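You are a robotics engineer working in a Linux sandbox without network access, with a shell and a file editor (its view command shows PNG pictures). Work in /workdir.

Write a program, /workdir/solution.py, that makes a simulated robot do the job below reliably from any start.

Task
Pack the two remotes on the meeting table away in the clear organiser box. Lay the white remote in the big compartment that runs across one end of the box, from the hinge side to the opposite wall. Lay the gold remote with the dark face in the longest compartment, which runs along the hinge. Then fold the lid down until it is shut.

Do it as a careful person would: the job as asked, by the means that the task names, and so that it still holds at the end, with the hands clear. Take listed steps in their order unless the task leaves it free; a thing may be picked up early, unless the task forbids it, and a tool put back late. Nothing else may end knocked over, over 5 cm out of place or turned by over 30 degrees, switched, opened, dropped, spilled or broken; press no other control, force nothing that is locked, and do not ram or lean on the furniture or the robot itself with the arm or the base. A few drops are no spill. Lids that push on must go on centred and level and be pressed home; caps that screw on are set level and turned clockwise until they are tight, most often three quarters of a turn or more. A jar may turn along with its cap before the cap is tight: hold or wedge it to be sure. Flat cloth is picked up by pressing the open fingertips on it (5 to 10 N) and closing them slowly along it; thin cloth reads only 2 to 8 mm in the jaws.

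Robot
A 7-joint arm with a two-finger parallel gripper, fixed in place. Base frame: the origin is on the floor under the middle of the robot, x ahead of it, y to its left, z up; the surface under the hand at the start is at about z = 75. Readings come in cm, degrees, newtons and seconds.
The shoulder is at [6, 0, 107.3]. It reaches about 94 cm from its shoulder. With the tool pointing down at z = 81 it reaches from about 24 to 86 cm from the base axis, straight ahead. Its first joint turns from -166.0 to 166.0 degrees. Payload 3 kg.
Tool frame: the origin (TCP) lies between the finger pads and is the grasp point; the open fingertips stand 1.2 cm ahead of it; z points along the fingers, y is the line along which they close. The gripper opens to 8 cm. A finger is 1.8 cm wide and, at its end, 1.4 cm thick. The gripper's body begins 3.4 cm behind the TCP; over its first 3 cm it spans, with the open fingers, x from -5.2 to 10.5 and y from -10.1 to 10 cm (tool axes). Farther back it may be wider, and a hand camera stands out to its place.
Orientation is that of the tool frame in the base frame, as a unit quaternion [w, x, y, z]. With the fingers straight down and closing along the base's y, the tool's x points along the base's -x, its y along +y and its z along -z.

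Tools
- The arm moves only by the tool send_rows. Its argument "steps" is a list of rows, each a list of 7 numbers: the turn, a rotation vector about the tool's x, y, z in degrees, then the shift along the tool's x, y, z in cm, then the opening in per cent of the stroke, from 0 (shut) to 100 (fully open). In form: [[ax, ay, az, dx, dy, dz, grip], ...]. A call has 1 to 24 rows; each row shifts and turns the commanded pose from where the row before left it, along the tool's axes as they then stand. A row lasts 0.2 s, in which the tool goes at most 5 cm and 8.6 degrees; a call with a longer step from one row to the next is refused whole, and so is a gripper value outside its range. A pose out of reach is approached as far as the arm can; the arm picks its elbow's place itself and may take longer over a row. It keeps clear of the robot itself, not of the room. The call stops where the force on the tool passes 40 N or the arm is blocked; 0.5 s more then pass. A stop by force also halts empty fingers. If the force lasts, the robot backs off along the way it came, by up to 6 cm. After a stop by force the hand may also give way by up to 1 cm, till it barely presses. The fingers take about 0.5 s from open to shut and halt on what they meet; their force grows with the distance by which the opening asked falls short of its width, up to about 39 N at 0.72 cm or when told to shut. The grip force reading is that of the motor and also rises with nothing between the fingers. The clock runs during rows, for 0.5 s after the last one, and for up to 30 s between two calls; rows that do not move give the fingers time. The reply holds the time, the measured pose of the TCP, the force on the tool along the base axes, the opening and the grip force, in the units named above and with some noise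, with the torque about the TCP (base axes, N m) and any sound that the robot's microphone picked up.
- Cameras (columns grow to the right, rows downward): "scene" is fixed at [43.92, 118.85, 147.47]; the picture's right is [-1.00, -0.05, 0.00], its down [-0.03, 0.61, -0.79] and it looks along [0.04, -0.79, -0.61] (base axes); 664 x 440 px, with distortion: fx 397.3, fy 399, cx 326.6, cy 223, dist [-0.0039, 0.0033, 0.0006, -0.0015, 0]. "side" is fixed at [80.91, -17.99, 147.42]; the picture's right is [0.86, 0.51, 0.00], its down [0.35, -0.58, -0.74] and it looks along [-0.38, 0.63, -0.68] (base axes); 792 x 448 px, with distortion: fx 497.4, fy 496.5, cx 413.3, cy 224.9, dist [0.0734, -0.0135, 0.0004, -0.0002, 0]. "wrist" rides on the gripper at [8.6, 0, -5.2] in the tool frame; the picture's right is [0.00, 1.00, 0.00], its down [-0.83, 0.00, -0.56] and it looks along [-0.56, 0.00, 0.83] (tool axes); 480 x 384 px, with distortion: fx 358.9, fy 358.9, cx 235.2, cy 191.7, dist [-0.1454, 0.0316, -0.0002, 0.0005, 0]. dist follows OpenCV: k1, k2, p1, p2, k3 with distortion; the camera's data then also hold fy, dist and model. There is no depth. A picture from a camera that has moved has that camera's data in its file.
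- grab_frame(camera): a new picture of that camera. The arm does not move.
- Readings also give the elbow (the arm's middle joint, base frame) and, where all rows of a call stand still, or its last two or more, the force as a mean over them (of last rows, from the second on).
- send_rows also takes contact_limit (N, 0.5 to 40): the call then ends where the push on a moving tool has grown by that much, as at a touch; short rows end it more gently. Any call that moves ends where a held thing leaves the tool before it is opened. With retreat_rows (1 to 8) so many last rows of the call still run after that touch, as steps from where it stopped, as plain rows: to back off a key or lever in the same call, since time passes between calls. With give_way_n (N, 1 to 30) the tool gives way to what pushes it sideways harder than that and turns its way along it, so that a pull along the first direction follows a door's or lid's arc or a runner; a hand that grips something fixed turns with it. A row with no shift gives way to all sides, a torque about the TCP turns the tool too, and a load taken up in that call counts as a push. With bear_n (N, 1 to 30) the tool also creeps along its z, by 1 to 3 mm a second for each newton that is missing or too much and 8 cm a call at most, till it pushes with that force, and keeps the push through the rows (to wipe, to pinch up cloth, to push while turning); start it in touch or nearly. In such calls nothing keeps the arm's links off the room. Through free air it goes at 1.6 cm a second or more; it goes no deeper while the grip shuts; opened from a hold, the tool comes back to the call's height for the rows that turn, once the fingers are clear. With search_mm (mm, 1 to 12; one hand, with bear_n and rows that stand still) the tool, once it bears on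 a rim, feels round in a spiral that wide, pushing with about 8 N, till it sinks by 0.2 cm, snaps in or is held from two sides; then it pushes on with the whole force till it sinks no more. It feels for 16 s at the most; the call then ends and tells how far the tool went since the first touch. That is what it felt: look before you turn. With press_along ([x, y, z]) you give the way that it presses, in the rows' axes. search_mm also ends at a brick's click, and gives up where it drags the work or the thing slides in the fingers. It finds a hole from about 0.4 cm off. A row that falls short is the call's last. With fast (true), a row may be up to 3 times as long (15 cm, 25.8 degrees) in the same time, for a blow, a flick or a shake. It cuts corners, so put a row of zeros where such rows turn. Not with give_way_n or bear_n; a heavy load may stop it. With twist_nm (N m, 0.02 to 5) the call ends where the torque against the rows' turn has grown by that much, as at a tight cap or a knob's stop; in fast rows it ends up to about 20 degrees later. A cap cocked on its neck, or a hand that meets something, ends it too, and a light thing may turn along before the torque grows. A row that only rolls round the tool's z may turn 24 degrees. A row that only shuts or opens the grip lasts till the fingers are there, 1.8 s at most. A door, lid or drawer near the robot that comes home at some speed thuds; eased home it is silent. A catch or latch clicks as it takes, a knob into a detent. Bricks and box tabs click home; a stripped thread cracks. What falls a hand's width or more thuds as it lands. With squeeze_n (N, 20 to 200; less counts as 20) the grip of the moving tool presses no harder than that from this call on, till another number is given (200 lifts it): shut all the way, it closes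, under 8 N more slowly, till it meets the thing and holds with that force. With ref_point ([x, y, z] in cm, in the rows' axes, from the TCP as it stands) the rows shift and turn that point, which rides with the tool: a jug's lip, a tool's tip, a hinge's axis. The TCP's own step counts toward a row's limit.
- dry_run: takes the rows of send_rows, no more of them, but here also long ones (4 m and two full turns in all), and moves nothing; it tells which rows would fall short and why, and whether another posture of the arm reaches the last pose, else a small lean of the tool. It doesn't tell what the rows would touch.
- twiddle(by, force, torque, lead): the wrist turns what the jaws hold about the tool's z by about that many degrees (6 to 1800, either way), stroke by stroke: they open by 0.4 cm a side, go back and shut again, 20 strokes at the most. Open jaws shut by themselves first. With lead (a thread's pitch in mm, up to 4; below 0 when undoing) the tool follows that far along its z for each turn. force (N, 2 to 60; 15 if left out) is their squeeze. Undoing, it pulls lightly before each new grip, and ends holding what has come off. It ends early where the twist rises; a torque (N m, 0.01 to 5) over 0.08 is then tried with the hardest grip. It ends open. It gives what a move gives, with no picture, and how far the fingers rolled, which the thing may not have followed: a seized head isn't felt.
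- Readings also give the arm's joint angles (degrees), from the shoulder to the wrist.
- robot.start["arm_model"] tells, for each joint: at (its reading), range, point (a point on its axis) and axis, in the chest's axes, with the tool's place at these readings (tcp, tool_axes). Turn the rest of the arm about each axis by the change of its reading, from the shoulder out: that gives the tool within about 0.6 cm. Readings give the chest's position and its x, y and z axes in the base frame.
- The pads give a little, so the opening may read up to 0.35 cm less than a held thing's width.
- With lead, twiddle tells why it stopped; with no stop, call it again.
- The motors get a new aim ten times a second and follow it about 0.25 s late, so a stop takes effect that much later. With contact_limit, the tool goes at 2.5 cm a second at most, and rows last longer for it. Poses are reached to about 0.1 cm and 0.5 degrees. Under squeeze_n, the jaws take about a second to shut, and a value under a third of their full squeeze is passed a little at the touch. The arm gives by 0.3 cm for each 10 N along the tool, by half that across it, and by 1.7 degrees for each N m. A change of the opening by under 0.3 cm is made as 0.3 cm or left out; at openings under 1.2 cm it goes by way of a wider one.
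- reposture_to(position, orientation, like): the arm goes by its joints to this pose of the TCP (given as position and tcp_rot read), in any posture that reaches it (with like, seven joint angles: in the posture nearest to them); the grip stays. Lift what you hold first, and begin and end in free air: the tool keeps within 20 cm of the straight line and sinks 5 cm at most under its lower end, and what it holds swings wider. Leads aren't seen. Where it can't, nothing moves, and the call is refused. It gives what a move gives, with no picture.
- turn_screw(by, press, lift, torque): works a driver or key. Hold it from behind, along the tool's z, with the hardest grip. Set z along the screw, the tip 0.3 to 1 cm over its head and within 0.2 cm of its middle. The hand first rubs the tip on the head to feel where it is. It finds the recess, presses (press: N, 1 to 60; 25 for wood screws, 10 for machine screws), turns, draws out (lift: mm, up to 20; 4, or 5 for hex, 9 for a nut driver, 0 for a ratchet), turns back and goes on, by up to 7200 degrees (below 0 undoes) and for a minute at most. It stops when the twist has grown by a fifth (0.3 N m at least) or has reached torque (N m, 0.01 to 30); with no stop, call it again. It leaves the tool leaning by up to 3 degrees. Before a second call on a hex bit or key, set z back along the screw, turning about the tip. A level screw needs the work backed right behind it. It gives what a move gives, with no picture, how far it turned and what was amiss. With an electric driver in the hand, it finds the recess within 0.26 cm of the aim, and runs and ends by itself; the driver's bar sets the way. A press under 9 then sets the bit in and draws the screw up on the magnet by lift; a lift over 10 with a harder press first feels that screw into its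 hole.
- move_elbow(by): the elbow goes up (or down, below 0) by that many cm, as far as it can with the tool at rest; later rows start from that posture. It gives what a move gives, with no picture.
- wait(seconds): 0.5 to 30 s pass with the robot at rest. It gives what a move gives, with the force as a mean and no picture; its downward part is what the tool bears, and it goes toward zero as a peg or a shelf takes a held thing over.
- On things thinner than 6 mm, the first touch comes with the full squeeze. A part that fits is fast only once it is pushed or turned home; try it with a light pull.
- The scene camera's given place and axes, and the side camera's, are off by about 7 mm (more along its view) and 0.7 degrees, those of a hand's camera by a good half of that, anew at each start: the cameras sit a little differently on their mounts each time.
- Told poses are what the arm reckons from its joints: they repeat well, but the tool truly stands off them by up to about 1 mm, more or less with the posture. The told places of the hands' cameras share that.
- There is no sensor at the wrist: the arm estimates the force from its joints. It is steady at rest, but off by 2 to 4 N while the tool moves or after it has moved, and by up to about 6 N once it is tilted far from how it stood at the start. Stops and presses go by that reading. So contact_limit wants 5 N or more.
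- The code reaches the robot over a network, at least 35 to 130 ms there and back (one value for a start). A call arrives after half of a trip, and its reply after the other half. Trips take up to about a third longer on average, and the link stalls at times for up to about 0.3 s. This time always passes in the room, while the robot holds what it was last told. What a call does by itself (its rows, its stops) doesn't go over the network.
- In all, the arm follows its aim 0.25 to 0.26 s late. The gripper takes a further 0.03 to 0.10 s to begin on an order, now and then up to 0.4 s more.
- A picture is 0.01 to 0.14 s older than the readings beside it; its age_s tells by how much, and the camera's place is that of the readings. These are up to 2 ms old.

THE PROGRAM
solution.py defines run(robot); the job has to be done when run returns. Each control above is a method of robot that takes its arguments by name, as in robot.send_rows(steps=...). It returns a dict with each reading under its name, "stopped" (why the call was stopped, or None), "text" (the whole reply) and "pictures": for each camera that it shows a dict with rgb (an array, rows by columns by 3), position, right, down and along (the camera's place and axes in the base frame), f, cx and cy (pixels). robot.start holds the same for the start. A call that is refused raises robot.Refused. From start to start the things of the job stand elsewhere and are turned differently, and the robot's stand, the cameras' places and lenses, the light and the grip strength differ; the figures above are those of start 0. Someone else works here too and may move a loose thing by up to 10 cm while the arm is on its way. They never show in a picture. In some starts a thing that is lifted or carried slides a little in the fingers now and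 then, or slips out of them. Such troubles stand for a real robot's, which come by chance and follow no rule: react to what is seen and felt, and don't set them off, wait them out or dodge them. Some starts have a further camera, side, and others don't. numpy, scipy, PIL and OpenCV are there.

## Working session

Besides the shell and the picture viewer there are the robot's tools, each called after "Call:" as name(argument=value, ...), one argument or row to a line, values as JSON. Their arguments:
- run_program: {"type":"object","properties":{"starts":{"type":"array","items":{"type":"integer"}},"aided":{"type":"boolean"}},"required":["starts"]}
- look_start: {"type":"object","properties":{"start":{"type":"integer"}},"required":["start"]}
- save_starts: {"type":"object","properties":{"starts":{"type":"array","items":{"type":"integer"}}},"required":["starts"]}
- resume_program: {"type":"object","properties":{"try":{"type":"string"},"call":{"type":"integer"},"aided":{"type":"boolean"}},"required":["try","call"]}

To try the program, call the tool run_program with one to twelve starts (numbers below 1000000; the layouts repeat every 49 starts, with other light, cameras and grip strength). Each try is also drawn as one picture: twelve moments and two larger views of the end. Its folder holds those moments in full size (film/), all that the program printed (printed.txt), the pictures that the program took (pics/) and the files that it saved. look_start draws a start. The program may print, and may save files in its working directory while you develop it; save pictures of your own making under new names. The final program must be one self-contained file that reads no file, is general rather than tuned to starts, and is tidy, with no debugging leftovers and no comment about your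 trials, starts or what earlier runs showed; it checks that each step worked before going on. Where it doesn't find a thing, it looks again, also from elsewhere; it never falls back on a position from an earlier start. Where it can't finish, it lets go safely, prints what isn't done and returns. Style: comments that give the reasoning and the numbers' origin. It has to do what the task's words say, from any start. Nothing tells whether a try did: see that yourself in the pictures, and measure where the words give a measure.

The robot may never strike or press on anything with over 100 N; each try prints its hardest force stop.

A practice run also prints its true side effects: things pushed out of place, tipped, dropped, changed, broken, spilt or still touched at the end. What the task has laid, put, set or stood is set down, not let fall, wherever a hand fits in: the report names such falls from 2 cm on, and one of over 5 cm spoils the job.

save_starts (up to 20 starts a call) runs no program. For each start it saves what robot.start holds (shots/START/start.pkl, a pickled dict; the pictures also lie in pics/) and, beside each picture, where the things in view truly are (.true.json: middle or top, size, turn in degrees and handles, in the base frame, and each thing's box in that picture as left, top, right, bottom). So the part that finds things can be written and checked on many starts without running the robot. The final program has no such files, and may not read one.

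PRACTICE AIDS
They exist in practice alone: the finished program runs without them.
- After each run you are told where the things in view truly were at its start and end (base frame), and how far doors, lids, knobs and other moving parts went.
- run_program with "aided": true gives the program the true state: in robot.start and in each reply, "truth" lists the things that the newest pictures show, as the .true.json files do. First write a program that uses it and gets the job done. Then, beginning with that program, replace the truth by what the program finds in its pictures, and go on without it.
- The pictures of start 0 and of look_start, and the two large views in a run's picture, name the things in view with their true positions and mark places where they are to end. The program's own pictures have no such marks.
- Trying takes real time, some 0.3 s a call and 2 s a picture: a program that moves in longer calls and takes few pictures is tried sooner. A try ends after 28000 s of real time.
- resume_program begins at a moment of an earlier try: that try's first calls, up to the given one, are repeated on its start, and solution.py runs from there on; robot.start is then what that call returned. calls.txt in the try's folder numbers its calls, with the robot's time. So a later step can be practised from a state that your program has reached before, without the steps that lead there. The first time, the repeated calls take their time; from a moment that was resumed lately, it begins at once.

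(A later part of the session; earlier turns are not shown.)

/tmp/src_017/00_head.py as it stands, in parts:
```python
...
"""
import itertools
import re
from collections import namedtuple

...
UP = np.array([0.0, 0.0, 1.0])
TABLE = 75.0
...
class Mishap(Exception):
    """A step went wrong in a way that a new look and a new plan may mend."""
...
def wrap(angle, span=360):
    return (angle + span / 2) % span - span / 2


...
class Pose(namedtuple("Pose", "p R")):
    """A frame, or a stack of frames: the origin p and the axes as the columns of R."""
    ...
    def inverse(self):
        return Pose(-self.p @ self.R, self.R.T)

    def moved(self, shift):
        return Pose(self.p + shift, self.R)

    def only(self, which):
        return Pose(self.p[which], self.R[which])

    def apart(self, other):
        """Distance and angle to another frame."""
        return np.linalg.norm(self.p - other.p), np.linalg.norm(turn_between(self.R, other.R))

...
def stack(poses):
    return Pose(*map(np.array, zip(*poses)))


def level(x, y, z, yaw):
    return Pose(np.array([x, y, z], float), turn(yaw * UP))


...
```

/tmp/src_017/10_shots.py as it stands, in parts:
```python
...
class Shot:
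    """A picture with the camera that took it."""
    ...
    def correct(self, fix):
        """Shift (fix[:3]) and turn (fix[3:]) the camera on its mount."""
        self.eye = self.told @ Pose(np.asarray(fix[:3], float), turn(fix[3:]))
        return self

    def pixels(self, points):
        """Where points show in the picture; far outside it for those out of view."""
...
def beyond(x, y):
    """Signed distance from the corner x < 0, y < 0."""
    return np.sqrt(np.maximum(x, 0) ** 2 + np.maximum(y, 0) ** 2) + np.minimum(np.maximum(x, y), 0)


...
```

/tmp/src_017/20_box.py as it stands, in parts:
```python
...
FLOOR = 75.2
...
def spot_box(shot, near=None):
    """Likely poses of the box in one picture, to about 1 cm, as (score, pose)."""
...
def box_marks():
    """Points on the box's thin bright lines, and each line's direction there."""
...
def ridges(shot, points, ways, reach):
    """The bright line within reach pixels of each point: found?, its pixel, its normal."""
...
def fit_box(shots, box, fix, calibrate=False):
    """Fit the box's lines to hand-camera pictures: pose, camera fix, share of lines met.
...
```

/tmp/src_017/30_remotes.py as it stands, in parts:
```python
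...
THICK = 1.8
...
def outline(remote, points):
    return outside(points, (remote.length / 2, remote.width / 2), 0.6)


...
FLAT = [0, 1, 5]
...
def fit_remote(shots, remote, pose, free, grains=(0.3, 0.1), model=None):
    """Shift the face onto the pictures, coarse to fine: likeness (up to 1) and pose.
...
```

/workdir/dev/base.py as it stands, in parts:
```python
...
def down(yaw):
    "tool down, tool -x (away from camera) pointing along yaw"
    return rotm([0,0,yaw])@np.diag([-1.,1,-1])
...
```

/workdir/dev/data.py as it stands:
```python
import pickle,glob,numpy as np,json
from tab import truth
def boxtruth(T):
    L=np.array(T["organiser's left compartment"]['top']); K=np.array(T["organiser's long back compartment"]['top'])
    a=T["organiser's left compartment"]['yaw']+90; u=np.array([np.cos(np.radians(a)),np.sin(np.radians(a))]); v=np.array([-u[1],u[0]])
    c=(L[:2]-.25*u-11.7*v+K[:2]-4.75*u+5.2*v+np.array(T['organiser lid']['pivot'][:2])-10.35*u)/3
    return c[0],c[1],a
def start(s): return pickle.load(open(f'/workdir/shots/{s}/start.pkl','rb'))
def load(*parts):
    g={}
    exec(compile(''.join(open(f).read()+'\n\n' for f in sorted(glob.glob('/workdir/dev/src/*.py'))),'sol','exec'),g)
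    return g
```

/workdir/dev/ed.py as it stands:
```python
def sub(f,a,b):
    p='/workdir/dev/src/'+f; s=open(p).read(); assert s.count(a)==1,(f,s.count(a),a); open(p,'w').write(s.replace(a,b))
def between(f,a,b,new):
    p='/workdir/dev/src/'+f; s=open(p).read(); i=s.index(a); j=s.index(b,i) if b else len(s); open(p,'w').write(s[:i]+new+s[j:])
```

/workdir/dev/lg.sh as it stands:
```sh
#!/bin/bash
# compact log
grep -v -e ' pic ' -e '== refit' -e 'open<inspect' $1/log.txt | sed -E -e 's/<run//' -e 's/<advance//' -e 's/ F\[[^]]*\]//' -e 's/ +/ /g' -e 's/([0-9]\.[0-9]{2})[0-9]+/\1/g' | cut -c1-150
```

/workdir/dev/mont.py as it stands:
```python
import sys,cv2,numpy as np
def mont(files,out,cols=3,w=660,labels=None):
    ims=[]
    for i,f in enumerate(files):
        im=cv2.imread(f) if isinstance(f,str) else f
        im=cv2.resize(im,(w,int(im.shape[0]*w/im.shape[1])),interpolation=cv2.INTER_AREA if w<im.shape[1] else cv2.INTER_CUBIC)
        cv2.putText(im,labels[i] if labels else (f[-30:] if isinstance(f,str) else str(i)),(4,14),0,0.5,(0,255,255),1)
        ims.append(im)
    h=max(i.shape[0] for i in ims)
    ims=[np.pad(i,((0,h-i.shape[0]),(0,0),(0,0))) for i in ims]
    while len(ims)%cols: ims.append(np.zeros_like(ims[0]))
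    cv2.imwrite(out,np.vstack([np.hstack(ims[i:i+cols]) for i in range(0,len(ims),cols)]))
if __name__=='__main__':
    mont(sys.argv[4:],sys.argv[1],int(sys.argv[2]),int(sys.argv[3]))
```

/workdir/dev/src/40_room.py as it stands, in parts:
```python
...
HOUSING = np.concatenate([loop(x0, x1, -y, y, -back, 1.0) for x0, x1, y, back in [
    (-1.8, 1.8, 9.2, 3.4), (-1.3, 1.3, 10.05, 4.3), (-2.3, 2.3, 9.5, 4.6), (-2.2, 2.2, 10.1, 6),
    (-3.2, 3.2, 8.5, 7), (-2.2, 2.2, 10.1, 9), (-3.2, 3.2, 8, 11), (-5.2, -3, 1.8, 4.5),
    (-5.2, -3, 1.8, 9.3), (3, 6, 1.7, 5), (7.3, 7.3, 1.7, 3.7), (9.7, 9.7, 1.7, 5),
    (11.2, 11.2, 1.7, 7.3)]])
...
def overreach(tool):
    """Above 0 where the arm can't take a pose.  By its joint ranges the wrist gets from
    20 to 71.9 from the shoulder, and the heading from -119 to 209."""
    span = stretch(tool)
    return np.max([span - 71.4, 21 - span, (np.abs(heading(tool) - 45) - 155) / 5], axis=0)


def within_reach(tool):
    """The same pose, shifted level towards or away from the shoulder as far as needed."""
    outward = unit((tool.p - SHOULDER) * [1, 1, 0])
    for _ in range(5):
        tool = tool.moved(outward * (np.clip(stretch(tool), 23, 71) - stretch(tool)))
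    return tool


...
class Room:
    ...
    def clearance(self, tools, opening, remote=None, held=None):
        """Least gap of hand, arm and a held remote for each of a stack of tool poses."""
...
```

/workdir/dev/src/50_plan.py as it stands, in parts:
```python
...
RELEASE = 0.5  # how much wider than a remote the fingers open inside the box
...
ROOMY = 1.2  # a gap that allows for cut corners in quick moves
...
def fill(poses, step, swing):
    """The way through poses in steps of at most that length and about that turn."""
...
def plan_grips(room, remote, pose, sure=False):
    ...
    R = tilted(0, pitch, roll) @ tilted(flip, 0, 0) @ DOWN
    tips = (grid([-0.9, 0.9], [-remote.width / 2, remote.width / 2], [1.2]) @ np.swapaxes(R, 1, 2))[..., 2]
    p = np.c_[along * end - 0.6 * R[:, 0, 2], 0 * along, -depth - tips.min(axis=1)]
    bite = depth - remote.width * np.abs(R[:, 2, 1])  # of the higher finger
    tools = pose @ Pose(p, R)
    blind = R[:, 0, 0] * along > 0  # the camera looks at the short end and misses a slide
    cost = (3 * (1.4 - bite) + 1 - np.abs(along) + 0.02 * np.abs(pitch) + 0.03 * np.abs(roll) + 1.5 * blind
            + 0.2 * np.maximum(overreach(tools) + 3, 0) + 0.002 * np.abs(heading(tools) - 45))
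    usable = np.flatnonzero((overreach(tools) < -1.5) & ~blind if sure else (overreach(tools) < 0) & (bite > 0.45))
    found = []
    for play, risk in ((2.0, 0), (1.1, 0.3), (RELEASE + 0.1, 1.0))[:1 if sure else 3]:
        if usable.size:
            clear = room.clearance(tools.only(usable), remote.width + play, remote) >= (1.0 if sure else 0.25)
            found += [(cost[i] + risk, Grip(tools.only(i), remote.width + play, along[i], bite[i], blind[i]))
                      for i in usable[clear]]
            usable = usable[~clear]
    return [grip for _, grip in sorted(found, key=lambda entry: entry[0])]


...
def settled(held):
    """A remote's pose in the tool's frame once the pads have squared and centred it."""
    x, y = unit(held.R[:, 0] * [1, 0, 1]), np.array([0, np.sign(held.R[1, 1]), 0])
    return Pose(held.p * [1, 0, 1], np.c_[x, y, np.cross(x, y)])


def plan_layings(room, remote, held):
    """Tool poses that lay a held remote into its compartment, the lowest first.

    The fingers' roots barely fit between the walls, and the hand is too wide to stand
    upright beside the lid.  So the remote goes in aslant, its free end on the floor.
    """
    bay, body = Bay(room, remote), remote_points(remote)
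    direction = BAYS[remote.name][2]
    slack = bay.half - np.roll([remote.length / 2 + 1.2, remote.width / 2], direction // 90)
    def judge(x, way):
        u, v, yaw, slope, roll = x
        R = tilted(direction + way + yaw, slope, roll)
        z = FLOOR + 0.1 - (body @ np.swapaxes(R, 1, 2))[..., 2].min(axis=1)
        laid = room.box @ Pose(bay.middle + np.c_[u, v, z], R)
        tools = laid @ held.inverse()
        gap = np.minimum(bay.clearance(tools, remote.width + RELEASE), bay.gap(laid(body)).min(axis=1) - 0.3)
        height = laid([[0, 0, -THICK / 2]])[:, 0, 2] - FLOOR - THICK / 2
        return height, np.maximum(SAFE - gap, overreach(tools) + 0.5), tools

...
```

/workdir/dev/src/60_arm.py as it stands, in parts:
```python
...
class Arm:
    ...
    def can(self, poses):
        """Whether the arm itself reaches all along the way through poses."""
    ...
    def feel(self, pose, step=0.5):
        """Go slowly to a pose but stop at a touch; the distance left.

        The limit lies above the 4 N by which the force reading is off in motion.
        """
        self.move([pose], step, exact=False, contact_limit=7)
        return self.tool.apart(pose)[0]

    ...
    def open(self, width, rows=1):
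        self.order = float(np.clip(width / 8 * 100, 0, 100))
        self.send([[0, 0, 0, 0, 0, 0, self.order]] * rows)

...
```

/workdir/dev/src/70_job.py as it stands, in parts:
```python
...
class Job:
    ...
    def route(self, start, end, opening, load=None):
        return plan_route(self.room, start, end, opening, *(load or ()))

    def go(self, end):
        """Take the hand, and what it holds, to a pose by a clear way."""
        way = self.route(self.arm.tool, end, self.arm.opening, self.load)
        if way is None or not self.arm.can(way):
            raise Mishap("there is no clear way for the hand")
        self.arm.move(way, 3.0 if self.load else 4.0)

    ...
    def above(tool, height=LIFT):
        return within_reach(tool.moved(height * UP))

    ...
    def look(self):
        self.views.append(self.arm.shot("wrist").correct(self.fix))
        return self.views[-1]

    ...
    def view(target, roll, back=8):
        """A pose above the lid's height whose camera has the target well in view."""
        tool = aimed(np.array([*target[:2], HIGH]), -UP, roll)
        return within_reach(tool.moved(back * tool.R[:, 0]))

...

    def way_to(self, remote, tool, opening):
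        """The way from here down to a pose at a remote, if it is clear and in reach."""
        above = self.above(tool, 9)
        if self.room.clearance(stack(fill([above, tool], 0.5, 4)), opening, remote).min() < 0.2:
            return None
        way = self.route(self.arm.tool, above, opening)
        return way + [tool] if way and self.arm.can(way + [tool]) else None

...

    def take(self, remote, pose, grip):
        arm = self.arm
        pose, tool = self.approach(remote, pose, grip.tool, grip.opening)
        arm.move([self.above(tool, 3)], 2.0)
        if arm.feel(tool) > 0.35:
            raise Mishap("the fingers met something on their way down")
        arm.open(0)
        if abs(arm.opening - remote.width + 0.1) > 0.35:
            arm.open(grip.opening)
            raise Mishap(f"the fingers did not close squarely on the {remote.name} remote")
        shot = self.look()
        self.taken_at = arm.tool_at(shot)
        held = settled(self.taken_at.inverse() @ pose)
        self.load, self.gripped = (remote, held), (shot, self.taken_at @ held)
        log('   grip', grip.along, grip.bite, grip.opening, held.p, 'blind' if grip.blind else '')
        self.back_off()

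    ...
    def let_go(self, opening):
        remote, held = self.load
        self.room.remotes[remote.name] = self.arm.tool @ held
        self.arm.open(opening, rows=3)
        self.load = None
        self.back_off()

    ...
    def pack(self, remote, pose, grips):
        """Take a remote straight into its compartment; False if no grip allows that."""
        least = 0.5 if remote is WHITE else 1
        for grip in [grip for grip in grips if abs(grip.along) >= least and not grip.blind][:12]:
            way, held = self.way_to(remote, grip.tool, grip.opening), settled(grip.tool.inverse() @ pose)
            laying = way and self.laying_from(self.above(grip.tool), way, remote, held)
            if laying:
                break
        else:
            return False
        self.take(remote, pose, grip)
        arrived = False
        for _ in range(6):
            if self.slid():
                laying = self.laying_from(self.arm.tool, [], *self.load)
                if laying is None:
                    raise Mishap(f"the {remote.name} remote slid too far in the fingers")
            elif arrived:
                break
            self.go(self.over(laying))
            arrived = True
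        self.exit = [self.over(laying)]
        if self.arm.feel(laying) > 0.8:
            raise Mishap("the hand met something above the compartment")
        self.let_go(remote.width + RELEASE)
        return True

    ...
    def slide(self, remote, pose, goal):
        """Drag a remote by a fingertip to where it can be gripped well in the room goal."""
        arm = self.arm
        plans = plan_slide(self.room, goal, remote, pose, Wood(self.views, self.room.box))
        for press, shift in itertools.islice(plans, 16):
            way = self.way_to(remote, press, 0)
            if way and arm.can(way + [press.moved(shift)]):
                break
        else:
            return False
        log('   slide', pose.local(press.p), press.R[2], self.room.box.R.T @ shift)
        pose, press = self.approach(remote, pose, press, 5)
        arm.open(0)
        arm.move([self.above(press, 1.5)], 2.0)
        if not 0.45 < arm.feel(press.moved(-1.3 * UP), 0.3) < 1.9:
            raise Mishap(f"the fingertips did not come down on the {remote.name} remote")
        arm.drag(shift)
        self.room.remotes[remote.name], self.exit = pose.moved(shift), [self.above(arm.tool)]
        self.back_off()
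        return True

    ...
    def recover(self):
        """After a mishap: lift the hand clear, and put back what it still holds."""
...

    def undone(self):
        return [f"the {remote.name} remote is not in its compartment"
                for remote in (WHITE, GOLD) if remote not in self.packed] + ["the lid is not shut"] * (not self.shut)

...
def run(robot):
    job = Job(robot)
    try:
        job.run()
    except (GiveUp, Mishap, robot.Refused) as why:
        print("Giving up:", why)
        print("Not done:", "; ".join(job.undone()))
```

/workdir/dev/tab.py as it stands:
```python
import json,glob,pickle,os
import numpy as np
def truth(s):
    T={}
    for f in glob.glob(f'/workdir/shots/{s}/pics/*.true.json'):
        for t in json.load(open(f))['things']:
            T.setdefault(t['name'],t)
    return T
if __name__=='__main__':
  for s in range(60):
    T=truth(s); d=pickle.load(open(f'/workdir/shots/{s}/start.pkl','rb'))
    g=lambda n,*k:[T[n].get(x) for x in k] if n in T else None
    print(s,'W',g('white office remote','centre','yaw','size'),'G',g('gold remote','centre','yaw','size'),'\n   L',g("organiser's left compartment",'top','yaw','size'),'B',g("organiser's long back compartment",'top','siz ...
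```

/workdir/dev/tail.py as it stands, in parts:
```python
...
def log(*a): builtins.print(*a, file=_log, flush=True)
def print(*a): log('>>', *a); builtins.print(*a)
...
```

```bash
cd /workdir/dev; ./lg.sh ../runs/026_start9 | head -50; ls ../runs/026_start9; cat t17.py; cat pk.py
```

```text
#1 t0.8 open<survey n1 p[30.47, 29.61, 117.19] w8.0 q[52, -32, -1, 135, -1, 77, 51] []
 lid 86.0 box [54.7 35. ] 45 | [15.5 32.4 75.9] -56 0 | [-18.7 21.7 75.9] -36 0
#4 t8.4 overhead<survey n10 p[44.19, 27.76, 107.03] w8.0 q[52, -13, -16, 133, -4, 60, 3] []
#6 t12.9 overhead<survey n17 p[45.21, 42.54, 106.96] w8.0 q[53, 5, -6, 112, 0, 63, 91] 
#8 t18.0 overhead<survey n22 p[54.55, 29.55, 107.09] w8.0 q[39, 4, -8, 114, 1, 62, -34] 
#9 t20.6 overhead<survey n10 p[58.91, 23.47, 106.98] w8.0 q[33, 5, -9, 112, 1, 62, -92] 
== survey box [54.9 34.99] 40.33 fix [ 1.45 0.1 0.45 -0.02 -2.45 3.73] 23.6s 
#12 t24.8 go<inspect n16 p[44.42, 27.29, 107.03] w8.0 q[42, -13, -7, 133, -2, 60, 2] 
 met 0.95 [54.87 34.99 0. ] 40.34
 label 0.22 [ 0.29 -0. 3.61]
 in place white 0.37 [-5.97 11.64 77. ]
 in place gold 0.42 [ -0.15 -12.12 77. ]
#18 t42.8 go<examine<find n9 p[39.84, 61.93, 107.12] w8.0 q[56, 30, 8, 77, -4, 74, 2] 
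 examine white 0.91 [12.86 34.08 76.8 ]
 laying height 1.44
#22 t47.1 open<approach<take<pack n1 p[39.84, 61.89, 107.07] w6.9 q[56, 29, 8, 78, -4, 73, 2] 
#24 t51.2 go<approach<take<pack n17 p[36.63, 70.97, 85.76] w6.9 q[54, 58, 20, 62, -19, 62, -91] 
 close look 0.21 0.04 0.30
>> Mishap: the white remote is no longer where it was
#27 t56.4 go<inspect n22 p[43.19, 28.94, 106.21] w6.9 q[30, -13, 7, 134, 2, 58, -4] 
#28 t57.2 go<inspect n1 p[44.32, 27.48, 106.97] w6.9 q[29, -13, 7, 133, 2, 59, -2] 
 met 0.95 [54.88 35. 0. ] 40.34
 label 0.22 [ 0.47 -0. 3.41]
 in place white 0.36 [-5.96 11.66 77. ]
 in place gold 0.42 [ -0.15 -12.15 77. ]
#34 t75.2 go<examine<find n9 p[39.01, 62.35, 107.13] w8.0 q[50, 30, 17, 77, -8, 74, 4] 
 examine white 0.92 [12.8 34.07 76.8 ]
 laying height 1.44
#38 t79.3 open<approach<take<pack n1 p[38.99, 62.32, 107.14] w6.9 q[50, 30, 17, 78, -8, 74, 4] 
#40 t83.5 go<approach<take<pack n17 p[36.52, 70.91, 85.64] w6.9 q[50, 60, 28, 62, -27, 64, -87] 
 close look 0.23 0.07 0.37
>> Mishap: the white remote is no longer where it was
#43 t89.0 go<inspect n22 p[43.36, 29.0, 106.17] w6.9 q[19, -13, 18, 134, 5, 59, -7] 
#44 t89.8 go<inspect n1 p[44.37, 27.34, 107.03] w6.9 q[17, -14, 17, 133, 5, 60, -4] 
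 met 0.95 [54.9 34.99 0. ] 40.33
 label 0.23 [0.46 0. 3.47]
 in place white 0.36 [-5.97 11.65 77. ]
 in place gold 0.42 [ -0.14 -12.13 77. ]
#50 t106.6 go<examine<find n9 p[38.89, 62.23, 106.95] w8.0 q[41, 32, 29, 77, -16, 75, 8] 
 examine white 0.92 [12.68 34.12 76.8 ]
 laying height 1.44
#54 t110.8 open<approach<take<pack n1 p[38.85, 62.19, 106.93] w6.9 q[41, 32, 29, 78, -16, 75, 8] 
#56 t114.9 go<approach<take<pack n17 p[36.38, 70.95, 85.66] w6.9 q[46, 63, 37, 61, -35, 66, -84] 
 close look 0.25 0.16 0.27
>> Mishap: the white remote is no longer where it was
#59 t120.2 go<inspect n22 p[43.48, 29.01, 106.2] w6.9 q[6, -14, 30, 133, 8, 59, -10] 
#60 t121.0 go<inspect n1 p[44.42, 27.39, 107.0] w6.9 q[4, -15, 29, 133, 8, 60, -7] 
 met 0.96 [54.89 34.98 0. ] 40.31
 label 0.23 [ 0.47 -0. 3.56]
 in place white 0.37 [-5.96 11.65 77. ]
calls.txt
film
film.png
log.txt
p002_scene.pkl
p003_side.pkl
p005_wrist.pkl
p007_wrist.pkl
p010_wrist.pkl
p014_wrist.pkl
p015_scene.pkl
p016_side.pkl
p019_wrist.pkl
p025_wrist.pkl
p030_wrist.pkl
p031_scene.pkl
p032_side.pkl
p035_wrist.pkl
p041_wrist.pkl
p046_wrist.pkl
p047_scene.pkl
p048_side.pkl
p051_wrist.pkl
p057_wrist.pkl
p062_wrist.pkl
p063_scene.pkl
p064_side.pkl
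p067_wrist.pkl
p073_wrist.pkl
p078_wrist.pkl
p079_scene.pkl
p080_side.pkl
p083_wrist.pkl
p089_wrist.pkl
p095_wrist.pkl
p096_scene.pkl
p097_side.pkl
p100_wrist.pkl
p106_wrist.pkl
p111_wrist.pkl
p112_scene.pkl
p113_side.pkl
p116_wrist.pkl
p122_wrist.pkl
p127_wrist.pkl
p128_scene.pkl
p129_side.pkl
p132_wrist.pkl
p138_wrist.pkl
p143_wrist.pkl
p144_scene.pkl
p145_side.pkl
p148_wrist.pkl
p154_wrist.pkl
pics
printed.txt
solution.py
from data import *
import cv2
G=load(); globals().update(G)
d=pickle.load(open('../runs/026_start9/p025_wrist.pkl','rb')); T=d['truth']['white office remote']
s=Shot(d); pose=level(*T['centre'][:2],FACE,T['yaw']+90)
for p in (pose,pose@level(0,0,0,180)):
    l,q=fit_remote([s],WHITE,p,FLAT); print(l,p.local(q.p))
l,q=fit_remote([s],WHITE,pose,FLAT)
pts=sheet(np.arange(-9,9,.1),np.arange(-4,4,.1))
a=relief(s.sample(s.soft_light(q.p,.04),q(pts)),.1,.1); b=relief(draw(WHITE,pts,.1),.1,.1)
cv2.imwrite('m1.png',cv2.resize((np.nan_to_num(np.hstack([a,b]))*120+128).astype(np.uint8),None,fx=2.5,fy=2.5))
import sys,pickle,cv2
from mont import mont
run=sys.argv[1]; names=sys.argv[4:]
mont([pickle.load(open(f'{run}/{n}.pkl','rb'))['rgb'][:,:,::-1].copy() for n in names],'/workdir/dev/m1.png',int(sys.argv[2]),int(sys.argv[3]),names)
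```

```bash
cd /workdir/dev; cat > t18.py <<'E'
from data import *
import re,sys
for d in sorted(glob.glob('../runs/0[12]*_start*')):
    try: L=open(d+'/log.txt').read()
    except: continue
    m=re.search(r'== survey box \[(.*?)\] (\S+) fix \[(.*?)\]',L)
    fs=sorted(glob.glob(d+'/p0*_wrist.pkl'))
    if not m or not fs: continue
    T=pickle.load(open(fs[0],'rb')).get('truth')
    if not T: continue
    try: b=boxtruth(T)
    except: continue
    p=np.array(m.group(1).split(),float)
    print(d[8:].ljust(12),(p-b[:2]).round(2),round((float(m.group(2))-b[2]+180)%360-180,2),m.group(3))
E
python3 t18.py
```

```text
017_start20  [0.02 0.08] 0.42 -0.32  0.33 -0.5  -0.15  0.19 -0.36
017_start35  [-0.05  0.13] 0.15  0.01  0.   -0.36 -0.16  0.04  0.03
017_start46  [-0.01  0.18] -0.1  0.25  0.06 -0.22 -0.22  0.18  0.01
019_start20  [0.01 0.07] 0.2 -0.24  0.32 -0.5  -0.15  0.07 -0.18
019_start35  [-0.04  0.13] 0.15  0.    0.   -0.36 -0.16  0.04  0.03
019_start46  [-0.01  0.19] 0.26  0.09  0.06 -0.2  -0.23  0.43 -0.29
026_start0   [-0.04 -0.05] -0.63  0.46  0.42 -0.21  0.28 -0.6  -0.02
026_start12  [ 0.01 -0.01] -0.29  0.59  0.25 -0.54  0.16 -0.13  0.03
026_start16  [0.01 0.04] -0.1  0.12  0.26  0.27  0.22 -0.42 -0.03
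026_start24  [0.   0.01] -0.32 -0.11  0.09  0.15 -0.09 -0.05 -0.16
026_start3   [0.17 0.  ] -0.22 -0.14 -0.16  0.15 -0.14 -0.48  0.09
026_start36  [0.15 0.09] 4.92 -1.98  0.26  0.01  0.06  2.78 -3.79
026_start46  [0.02 0.19] 0.09  0.22  0.06 -0.2  -0.21  0.26 -0.17
026_start9   [ 0.15 -0.03] -4.67  1.45  0.1   0.45 -0.02 -2.45  3.73
```

```bash
cd /workdir/dev; export OMP_NUM_THREADS=1 OPENBLAS_NUM_THREADS=1; python3 - <<'E'
from ed import *
between('20_box.py','def fit_box(',None,'''def fit_box(shots, box, fix, calibrate=False):
    """Fit the box's lines to hand-camera pictures: pose, camera fix, share of lines met.

    With calibrate, and pictures from several sides, the camera's seat on its mount
    (off by about 0.4 cm and 0.4 degrees) is fitted too.  The pictures can hardly tell a turn
    of the box from a swing of the camera round it, so the seat is drawn towards the told one.
    """
    points, ways = box_marks()

    def unpack(x):
        return level(x[0], x[1], 0, x[2]), x[3:] if calibrate else fix

    def misfit(x):
        pose, mount = unpack(x)
        return np.concatenate([((shot.correct(mount).pixels(pose(points)) - at) * normal).sum(axis=1)[found]
                               for shot, (found, at, normal) in zip(shots, seen)])

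    def cost(x):
        errors = misfit(x)  # levelled off, so that lines taken for others do not pull
        return np.r_[errors / np.hypot(1, errors / (reach / 3)), PRIOR * x[3:]]

    x = np.r_[box.p[:2], box.yaw, fix if calibrate else []]
    for reach in (12, 8, 5, 3, 2):
        box, mount = unpack(x)
        seen = [ridges(shot.correct(mount), box(points), ways @ box.R.T, reach) for shot in shots]
        if sum(found.sum() for found, _, _ in seen) < 20:
            return box, fix, 0.0
        x = least_squares(cost, x).x
    return (*unpack(x), (np.abs(misfit(x)) < 0.8).sum() / len(points) / len(shots))
''')
E
cat > t19.py <<'E'
from data import *
import re,sys
G=load(); globals().update(G)
R={}
for d in sorted(glob.glob('../runs/0[12]*_start*')):
    fs=sorted(glob.glob(d+'/p0*_wrist.pkl'))[:3]
    if len(fs)<3: continue
    ds=[pickle.load(open(f,'rb')) for f in fs]
    if not all('survey' in x.get('who','') for x in ds): continue
    T=ds[0].get('truth')
    if not T: continue
    b=boxtruth(T); shots=[Shot(x) for x in ds]
    g=spot_box(shots[0],level(b[0]+2,b[1]-1,0,b[2]+3))[0][1]
    out=d[8:].ljust(12)+'%5.1f'%wrap(g.yaw-b[2])
    for w in (1,2,4,8):
        G['PRIOR']=w
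        box,_,m0=fit_box(shots[:1],g,np.zeros(6),True)
        box,fix,met=fit_box(shots,box,np.zeros(6),True)
        e=np.r_[box.p[:2]-b[:2],wrap(box.yaw-b[2])]; R.setdefault(w,[]).append(e)
        out+=' | %5.2f %5.2f %5.2f m%.2f %.2f'%(*e,m0,met)
    print(out,flush=True)
for w in R: print(w,np.sqrt(np.mean(np.square(R[w]),0)),np.mean(R[w],0))
E
python3 t19.py
```

```text
014_start1   -1.0 | -0.06  0.09 -0.71 m0.93 0.95 | -0.06  0.10 -0.45 m0.93 0.94 | -0.06  0.10 -0.25 m0.93 0.94 | -0.06  0.10 -0.15 m0.92 0.94
014_start12  -1.0 |  0.01 -0.02 -0.49 m0.93 0.94 |  0.01 -0.02 -0.15 m0.92 0.94 |  0.00 -0.02 -0.06 m0.93 0.94 |  0.00 -0.02 -0.08 m0.93 0.94
014_start35   1.0 | -0.03  0.13  0.08 m0.96 0.96 | -0.03  0.13  0.12 m0.96 0.96 | -0.03  0.13  0.14 m0.95 0.96 | -0.03  0.13  0.15 m0.96 0.96
014_start5   -1.0 |  0.04  0.00  0.58 m0.95 0.94 |  0.04 -0.00  0.28 m0.95 0.94 |  0.04 -0.00  0.18 m0.95 0.94 |  0.04 -0.01  0.13 m0.95 0.94
017_start20  -1.0 |  0.02  0.08  0.47 m0.91 0.93 |  0.02  0.07  0.19 m0.91 0.93 |  0.02  0.07  0.03 m0.91 0.93 |  0.02  0.07 -0.03 m0.91 0.93
017_start35  -1.0 | -0.05  0.13  0.14 m0.95 0.96 | -0.05  0.13  0.14 m0.95 0.96 | -0.05  0.13  0.15 m0.95 0.96 | -0.05  0.13  0.15 m0.95 0.96
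017_start46   1.0 | -0.01  0.18 -0.05 m0.94 0.94 | -0.01  0.18 -0.09 m0.94 0.94 | -0.01  0.18 -0.11 m0.94 0.93 | -0.01  0.17 -0.11 m0.94 0.93
019_start20  -1.0 |  0.01  0.07  0.36 m0.91 0.93 |  0.01  0.07  0.13 m0.91 0.93 |  0.01  0.07  0.00 m0.91 0.93 |  0.01  0.07 -0.03 m0.91 0.93
019_start35   1.0 | -0.04  0.13  0.16 m0.96 0.96 | -0.04  0.13  0.15 m0.96 0.96 | -0.04  0.13  0.15 m0.96 0.96 | -0.04  0.13  0.15 m0.96 0.96
019_start46  -1.0 | -0.01  0.19  0.25 m0.95 0.93 | -0.01  0.18 -0.03 m0.95 0.93 | -0.01  0.18 -0.10 m0.95 0.93 | -0.01  0.18 -0.13 m0.95 0.92
026_start0   -1.0 | -0.05 -0.05 -0.47 m0.93 0.96 | -0.05 -0.04 -0.26 m0.94 0.96 | -0.05 -0.04 -0.24 m0.94 0.96 | -0.05 -0.04 -0.30 m0.84 0.93
026_start12  -1.0 |  0.01 -0.01 -0.43 m0.93 0.94 |  0.00 -0.00 -0.13 m0.93 0.94 |  0.00 -0.00 -0.08 m0.94 0.94 |  0.00 -0.00 -0.09 m0.93 0.94
026_start16   1.0 |  0.01  0.04 -0.14 m0.94 0.96 |  0.01  0.05  0.04 m0.94 0.96 |  0.01  0.05  0.09 m0.95 0.96 |  0.01  0.05  0.07 m0.95 0.96
026_start24  -1.0 |  0.00  0.01 -0.18 m0.92 0.94 |  0.00  0.00 -0.36 m0.92 0.94 |  0.00  0.00 -0.42 m0.91 0.94 |  0.00  0.00 -0.45 m0.91 0.94
026_start3    1.0 |  0.17 -0.00 -0.22 m0.96 0.97 |  0.17  0.00 -0.06 m0.96 0.97 |  0.17  0.00 -0.00 m0.96 0.97 |  0.17  0.00  0.00 m0.96 0.97
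026_start36   1.0 |  0.15 -0.00  0.70 m0.94 0.93 |  0.15 -0.01  0.26 m0.94 0.92 |  0.15 -0.01  0.18 m0.94 0.91 |  0.15 -0.01  0.19 m0.94 0.91
026_start46  -1.0 |  0.02  0.19  0.28 m0.94 0.93 |  0.02  0.19  0.01 m0.94 0.94 |  0.02  0.18 -0.07 m0.94 0.93 |  0.02  0.18 -0.10 m0.94 0.92
026_start9    1.0 |  0.12  0.04 -1.18 m0.97 0.95 |  0.11  0.05 -0.52 m0.97 0.95 |  0.11  0.05 -0.32 m0.97 0.95 |  0.11  0.05 -0.24 m0.97 0.95
1 [0.06486981 0.09905505 0.47321742] [ 0.01725857  0.06629497 -0.04779315]
2 [0.06432516 0.09843572 0.23402994] [ 0.01636866  0.06606219 -0.04131362]
4 [0.06400543 0.09811986 0.17889131] [ 0.0161246   0.06600532 -0.04051593]
8 [0.06419805 0.09738837 0.1759126 ] [ 0.01609271  0.06572681 -0.04752726]
```

```bash
cd /workdir/dev; export OMP_NUM_THREADS=1 OPENBLAS_NUM_THREADS=1; python3 - <<'E'
from ed import *
sub('20_box.py','PRIOR * x[3:]]','4 * x[3:]]')
sub('50_plan.py','''    usable = np.flatnonzero((overreach(tools) < -1.5) & ~blind if sure else (overreach(tools) < 0) & (bite > 0.45))
''','''    usable = np.flatnonzero((overreach(tools) < -1.5) & ~blind if sure else (overreach(tools) < 0) & (bite > 0.45))
    housing = Pose(p, R).only(usable)(HOUSING)
    usable = usable[beyond(outline(remote, housing), housing[..., 2]).min(axis=1, initial=9) > 0.5]
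''')
sub('50_plan.py','''def plan_layings(room''','''def fall(pose):
    """How far a remote's middle sinks from this pose until it lies on the box's floor."""
    return pose.p[..., 2] - (pose.R[..., 2, 2] + 1) * THICK / 2 - FLOOR


def plan_layings(room''')
sub('50_plan.py','''        height = laid([[0, 0, -THICK / 2]])[:, 0, 2] - FLOOR - THICK / 2
        return height, np''','''        return fall(laid), np''')
between('70_job.py','    def way_to(','    def take(','''    def hover(self, remote, pose, tool, opening):
        """A stop on a clear way down to a pose at a remote, if possible with most of it in view."""
        backed = tool.moved(-9 * tool.R[:, 2])
        for stop in (backed.moved((pose.p - tool.p) * 0.6), backed, tool.moved(9 * UP)):
            way = fill([within_reach(stop), self.above(tool, 3), tool], 0.5, 4)
            gaps = self.room.clearance(stack(way), opening, remote)
            if gaps.min() > max(gaps[-1] - 0.1, 0.2) or gaps.min() > ROOMY:
                return within_reach(stop)
        return within_reach(stop) if gaps.min() > 0.2 else None

    def way_to(self, remote, pose, tool, opening):
        """The way from here down to a pose at a remote, if it is clear and in reach."""
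        stop = self.hover(remote, pose, tool, opening)
        way = stop and self.route(self.arm.tool, stop, opening)
        return way + [tool] if way and self.arm.can(way + [tool]) else None

    def approach(self, remote, pose, tool, opening):
        """Stop above a remote for a last look, in case it has been moved; correct tool by it."""
        self.arm.open(max(opening, remote.width))
        self.go(self.hover(remote, pose, tool, opening))
        likeness, seen = fit_remote([self.look()], remote, pose, FLAT)
        shift, twist = seen.apart(pose)
        log('   close look', likeness, shift, twist)
        if likeness < 0.5 or shift > 0.9 or twist > 3:
            raise Mishap(f"the {remote.name} remote is no longer where it was")
        tool = seen @ pose.inverse() @ tool
        self.exit = [self.above(tool)]
        return seen, tool

''')
sub('70_job.py','''            way, held = self.way_to(remote, grip.tool, grip.opening), settled(grip.tool.inverse() @ pose)
            laying''','''            way, held = self.way_to(remote, pose, grip.tool, grip.opening), settled(grip.tool.inverse() @ pose)
            laying''')
sub('70_job.py','''            way, held = self.way_to(remote, grip.tool, grip.opening), settled(grip.tool.inverse() @ pose)
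            for tool''','''            way, held = self.way_to(remote, pose, grip.tool, grip.opening), settled(grip.tool.inverse() @ pose)
            for tool''')
sub('70_job.py','way = self.way_to(remote, press, 0)','way = self.way_to(remote, pose, press, 0)')
sub('70_job.py','self.approach(remote, pose, press, 5)','self.approach(remote, pose, press, 0)')
sub('70_job.py','''        if self.arm.feel(laying) > 0.8:
''','''        if self.arm.feel(laying) > 0.8 or fall(self.arm.tool @ self.load[1]) > 4.5:
''')
sub('70_job.py','''    def undone(self):''','''    def abandon(self):
        """Leave the hand empty and clear: put its load back, or failing that straight down."""
        try:
            self.recover()
        except (Mishap, self.arm.robot.Refused):
            if self.load:
                self.exit = [self.arm.tool]
                self.arm.feel(self.arm.tool.moved((TABLE - self.arm.tool.p[2]) * UP))
                self.let_go(self.load[0].width + RELEASE)

    def undone(self):''')
sub('70_job.py','''        print("Giving up:", why)
''','''        print("Giving up:", why)
        with contextlib.suppress(Mishap, robot.Refused):
            job.abandon()
''')
sub('00_head.py','import itertools\nimport re\n','import contextlib\nimport itertools\n')
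E
grep -n 're\.' src/*.py | grep -v -e 'here\.' -e 'are\.' -e 'ure\.' -e 'ore\.' | head
cat > t20.py <<'E'
import glob,re,numpy as np
for d in sorted(glob.glob('../runs/0*_start*')):
    try: L=open(d+'/log.txt').read().split('\n')
    except: continue
    T=[];last=''
    for l in L:
        if l.startswith('#'): last=l[:60]
        if l.startswith('   grip') or l.startswith('   slide') or l.startswith('   hold'): break
        if l.startswith('     lid'): T.append((last,re.sub(' +',' ',l)))
    if len(T)>1: print(d,*T,sep='\n  ')
E
python3 t20.py | cut -c1-200 | head -40; ./build.sh
```

```text
../runs/015_start46
  ('#1 t1.0  open<shut_lid n1 p[22.27, 42.76, 124.53] F[0.0, 0.0', ' lid 86.0 box [58.4 31. ] 0 | [16.4 10.5 75.9] -101 0 | [-22.7 -17.9 75.9] 125 0')
  ('#5 t12.4  shut_lid n22 p[54.02, 40.16, 92.18] F[1.2, -1.4, -', ' lid 32.9 box [58.6 31.1] -1 | [16. 10.7 75.9] -100 0 | [-22.6 -18.4 75.9] 126 0')
  ('#6 t15.3  shut_lid n12 p[50.69, 39.99, 83.46] F[0.3, 0.1, -1', ' lid 3.6 box [59.1 31. ] -1 | [15.5 10.8 75.9] -100 0 | [-23.1 -18.3 75.9] 126 0')
  ('#7 t17.9  shut_lid n10 p[49.15, 40.03, 83.08] F[1.3, -0.5, -', ' lid -0.0 box [59.1 31. ] -1 | [15.5 10.8 75.9] -100 0 | [-23.1 -18.3 75.9] 126 0')
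../runs/017_start35
  ('#1 t0.8  open<survey n1 p[39.4, 21.92, 121.35] F[0.1, 0.0, -', ' lid 86.0 box [58.4 36. ] 0 | [-5.8 42.2 75.9] -121 0 | [-21. -12.5 75.9] -90 0')
  ('#26 t56.1  open<take<pack<advance n1 p[49.24, 72.33, 76.85] ', ' lid 86.0 box [58.4 36. ] 0 | [-5.7 42.2 75.9] -120 0 | [-21. -12.5 75.9] -90 0')
../runs/017_start46
  ('#1 t0.8  open<survey n1 p[22.27, 42.76, 124.53] F[0.0, 0.0, ', ' lid 86.0 box [58.4 31. ] 0 | [16.4 10.5 75.9] -101 0 | [-22.7 -17.9 75.9] 125 0')
  ('#24 t57.1  swing_lid<advance n22 p[60.89, 34.79, 98.71] F[0.', ' lid 61.1 box [58.4 31. ] 0 | [16.4 10.5 75.9] -101 0 | [-22.7 -17.9 75.9] 125 0')
  ('#25 t62.1  swing_lid<advance n22 p[51.3, 34.73, 87.89] F[-0.', ' lid 17.9 box [58.6 31. ] 0 | [16.2 10.5 75.9] -101 0 | [-22.9 -17.9 75.9] 125 0')
  ('#26 t64.1  swing_lid<advance n7 p[50.26, 34.89, 83.47] F[0.0', ' lid 3.7 box [59. 30.9] 0 | [15.8 10.6 75.9] -101 0 | [-23.3 -17.8 75.9] 125 0')
  ('#27 t69.0  swing_lid<advance n22 p[47.9, 34.73, 81.35] F[1.8', ' lid -0.0 box [58.2 31.1] 1 | [16.8 10.1 75.9] -102 0 | [-22.8 -17.6 75.9] 124 0')
../runs/019_start35
  ('#1 t0.8  open<survey n1 p[39.4, 21.92, 121.35] F[0.1, 0.0, -', ' lid 86.0 box [58.4 36. ] 0 | [-5.8 42.2 75.9] -121 0 | [-21. -12.5 75.9] -90 0')
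  ('#29 t57.0  open<take<pack<advance n1 p[49.26, 72.45, 76.82] ', ' lid 86.0 box [58.4 36. ] 0 | [-5.8 42.2 75.9] -120 0 | [-21. -12.5 75.9] -90 0')
../runs/019_start46
  ('#1 t0.8  open<survey n1 p[22.27, 42.76, 124.53] F[0.0, 0.0, ', ' lid 86.0 box [58.4 31. ] 0 | [16.4 10.5 75.9] -101 0 | [-22.7 -17.9 75.9] 125 0')
  ('#27 t59.0  swing_lid<advance n22 p[61.36, 34.82, 99.16] F[-0', ' lid 57.4 box [59. 31.] 0 | [15.8 10.5 75.9] -101 0 | [-23.2 -17.9 75.9] 125 0')
  ('#28 t63.9  swing_lid<advance n22 p[51.59, 34.71, 88.12] F[-0', ' lid -0.0 box [61.7 31.3] -5 | [12.5 11.4 75.9] -92 0 | [-24.4 -20.4 75.9] 130 0')
../runs/020_start46
  ('#2 t202.2  open n1 p[50.38, 25.6, 107.0] F[0.3, 1.2, 0.6] w5', ' lid -0.0 box [61.7 31.3] -5 | [-5.8 24.1 75.9] -180 0 | [-24.4 -20.4 75.9] 130 0')
  ('#5 t208.4   n10 p[53.98, 35.56, 81.29] F[1.1, -0.4, 0.1] w5.', ' lid -0.0 box [61.8 31.3] -5 | [-5.9 24.1 75.9] -180 0 | [-24.5 -20.4 75.9] 130 0')
  ('#6 t209.4   n2 p[54.04, 35.51, 82.02] F[1.6, 1.1, 0.0] w5.41', ' lid -0.0 box [61.9 31.3] -5 | [-5.9 24.1 75.9] -180 0 | [-24.5 -20.4 75.9] 130 0')
  ('#7 t210.2   n1 p[54.08, 35.5, 82.71] F[1.3, 0.3, -1.1] w5.42', ' lid 0.7 box [62. 31.3] -5 | [-6. 24.1 75.9] -180 0 | [-24.6 -20.4 75.9] 130 0')
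  ('#8 t211.1   n2 p[54.17, 35.59, 83.71] F[-0.2, -0.2, -1.0] w5', ' lid 3.2 box [62.1 31.3] -6 | [-6.5 23.9 75.9] -179 0 | [-24.3 -20.9 75.9] 131 0')
  ('#10 t220.8   n3 p[54.4, 35.48, 85.38] F[1.0, -0.6, -0.6] w5.', ' lid 7.6 box [62.3 31.2] -6 | [-6.7 24. 75.9] -179 0 | [-24.5 -20.8 75.9] 131 0')
  ('#11 t222.0   n3 p[54.96, 35.48, 87.07] F[1.9, 0.1, -1.2] w5.', ' lid 12.0 box [62.6 31.1] -6 | [-7. 24. 75.9] -179 0 | [-24.9 -20.8 75.9] 131 0')
  ('#12 t223.4   n4 p[55.78, 35.43, 89.43] F[0.5, -0.3, -0.7] w5', ' lid 18.8 box [62.7 31.1] -6 | [-7.2 24.1 75.9] -179 0 | [-25. -20.7 75.9] 131 0')
  ('#13 t224.8   n4 p[57.02, 35.3, 91.75] F[1.5, 1.2, -0.2] w5.4', ' lid -0.0 box [62.8 31.1] -6 | [-7.3 24.1 75.9] -179 0 | [-25.1 -20.7 75.9] 131 0')
../runs/021_start46
  ('#2 t202.2  open n1 p[50.4, 25.6, 107.0] F[0.3, 1.2, 0.6] w5.', ' lid -0.0 box [61.7 31.3] -5 | [-5.8 24.1 75.9] -180 0 | [-24.4 -20.4 75.9] 130 0')
  ('#7 t210.4   n2 p[53.05, 35.68, 83.59] F[1.4, 0.7, -0.9] w5.0', ' lid 2.1 box [61.8 31.3] -5 | [-5.8 24.1 75.9] -180 0 | [-24.4 -20.4 75.9] 130 0')
  ('#8 t211.3   n2 p[53.66, 35.59, 84.34] F[0.9, 0.2, -0.8] w5.0', ' lid 4.2 box [62.4 31.2] -6 | [-6.8 24. 75.9] -179 0 | [-24.6 -20.8 75.9] 131 0')
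  ('#9 t212.5   n3 p[54.95, 35.43, 85.81] F[1.8, 0.1, -1.4] w5.0', ' lid 8.6 box [63.4 30.9] -7 | [-8.3 24. 75.9] -178 0 | [-25.3 -21.1 75.9] 132 0')
  ('#10 t214.2   n6 p[55.88, 35.45, 89.19] F[0.3, 0.3, -1.6] w5.', ' lid 18.1 box [63.6 30.9] -7 | [-8.5 24. 75.9] -178 0 | [-25.5 -21.1 75.9] 132 0')
  ('#11 t216.0   n6 p[57.56, 35.18, 92.36] F[2.0, -0.2, -1.7] w5', ' lid 27.7 box [64. 30.8] -7 | [-8.9 24.1 75.9] -178 0 | [-25.9 -21. 75.9] 132 0')
  ('#12 t217.6   n5 p[59.42, 35.17, 94.97] F[1.5, 0.6, -2.9] w5.', ' lid 36.6 box [64.2 30.9] -8 | [-9.5 23.8 75.9] -177 0 | [-25.7 -21.6 75.9] 133 0')
  ('#14 t219.6   n7 p[63.31, 34.73, 97.68] F[0.3, 0.3, 0.2] w5.0', ' lid 47.8 box [64.8 30.9] -8 | [-10.1 23.8 75.9] -177 0 | [-26.3 -21.6 75.9] 133 0')
1465 lines
```

```bash
df -h /workdir | tail -1; du -sh /workdir/runs
```

```text
/dev/vda        252G  3.0G   79G   4% /
1.3G	/workdir/runs
```

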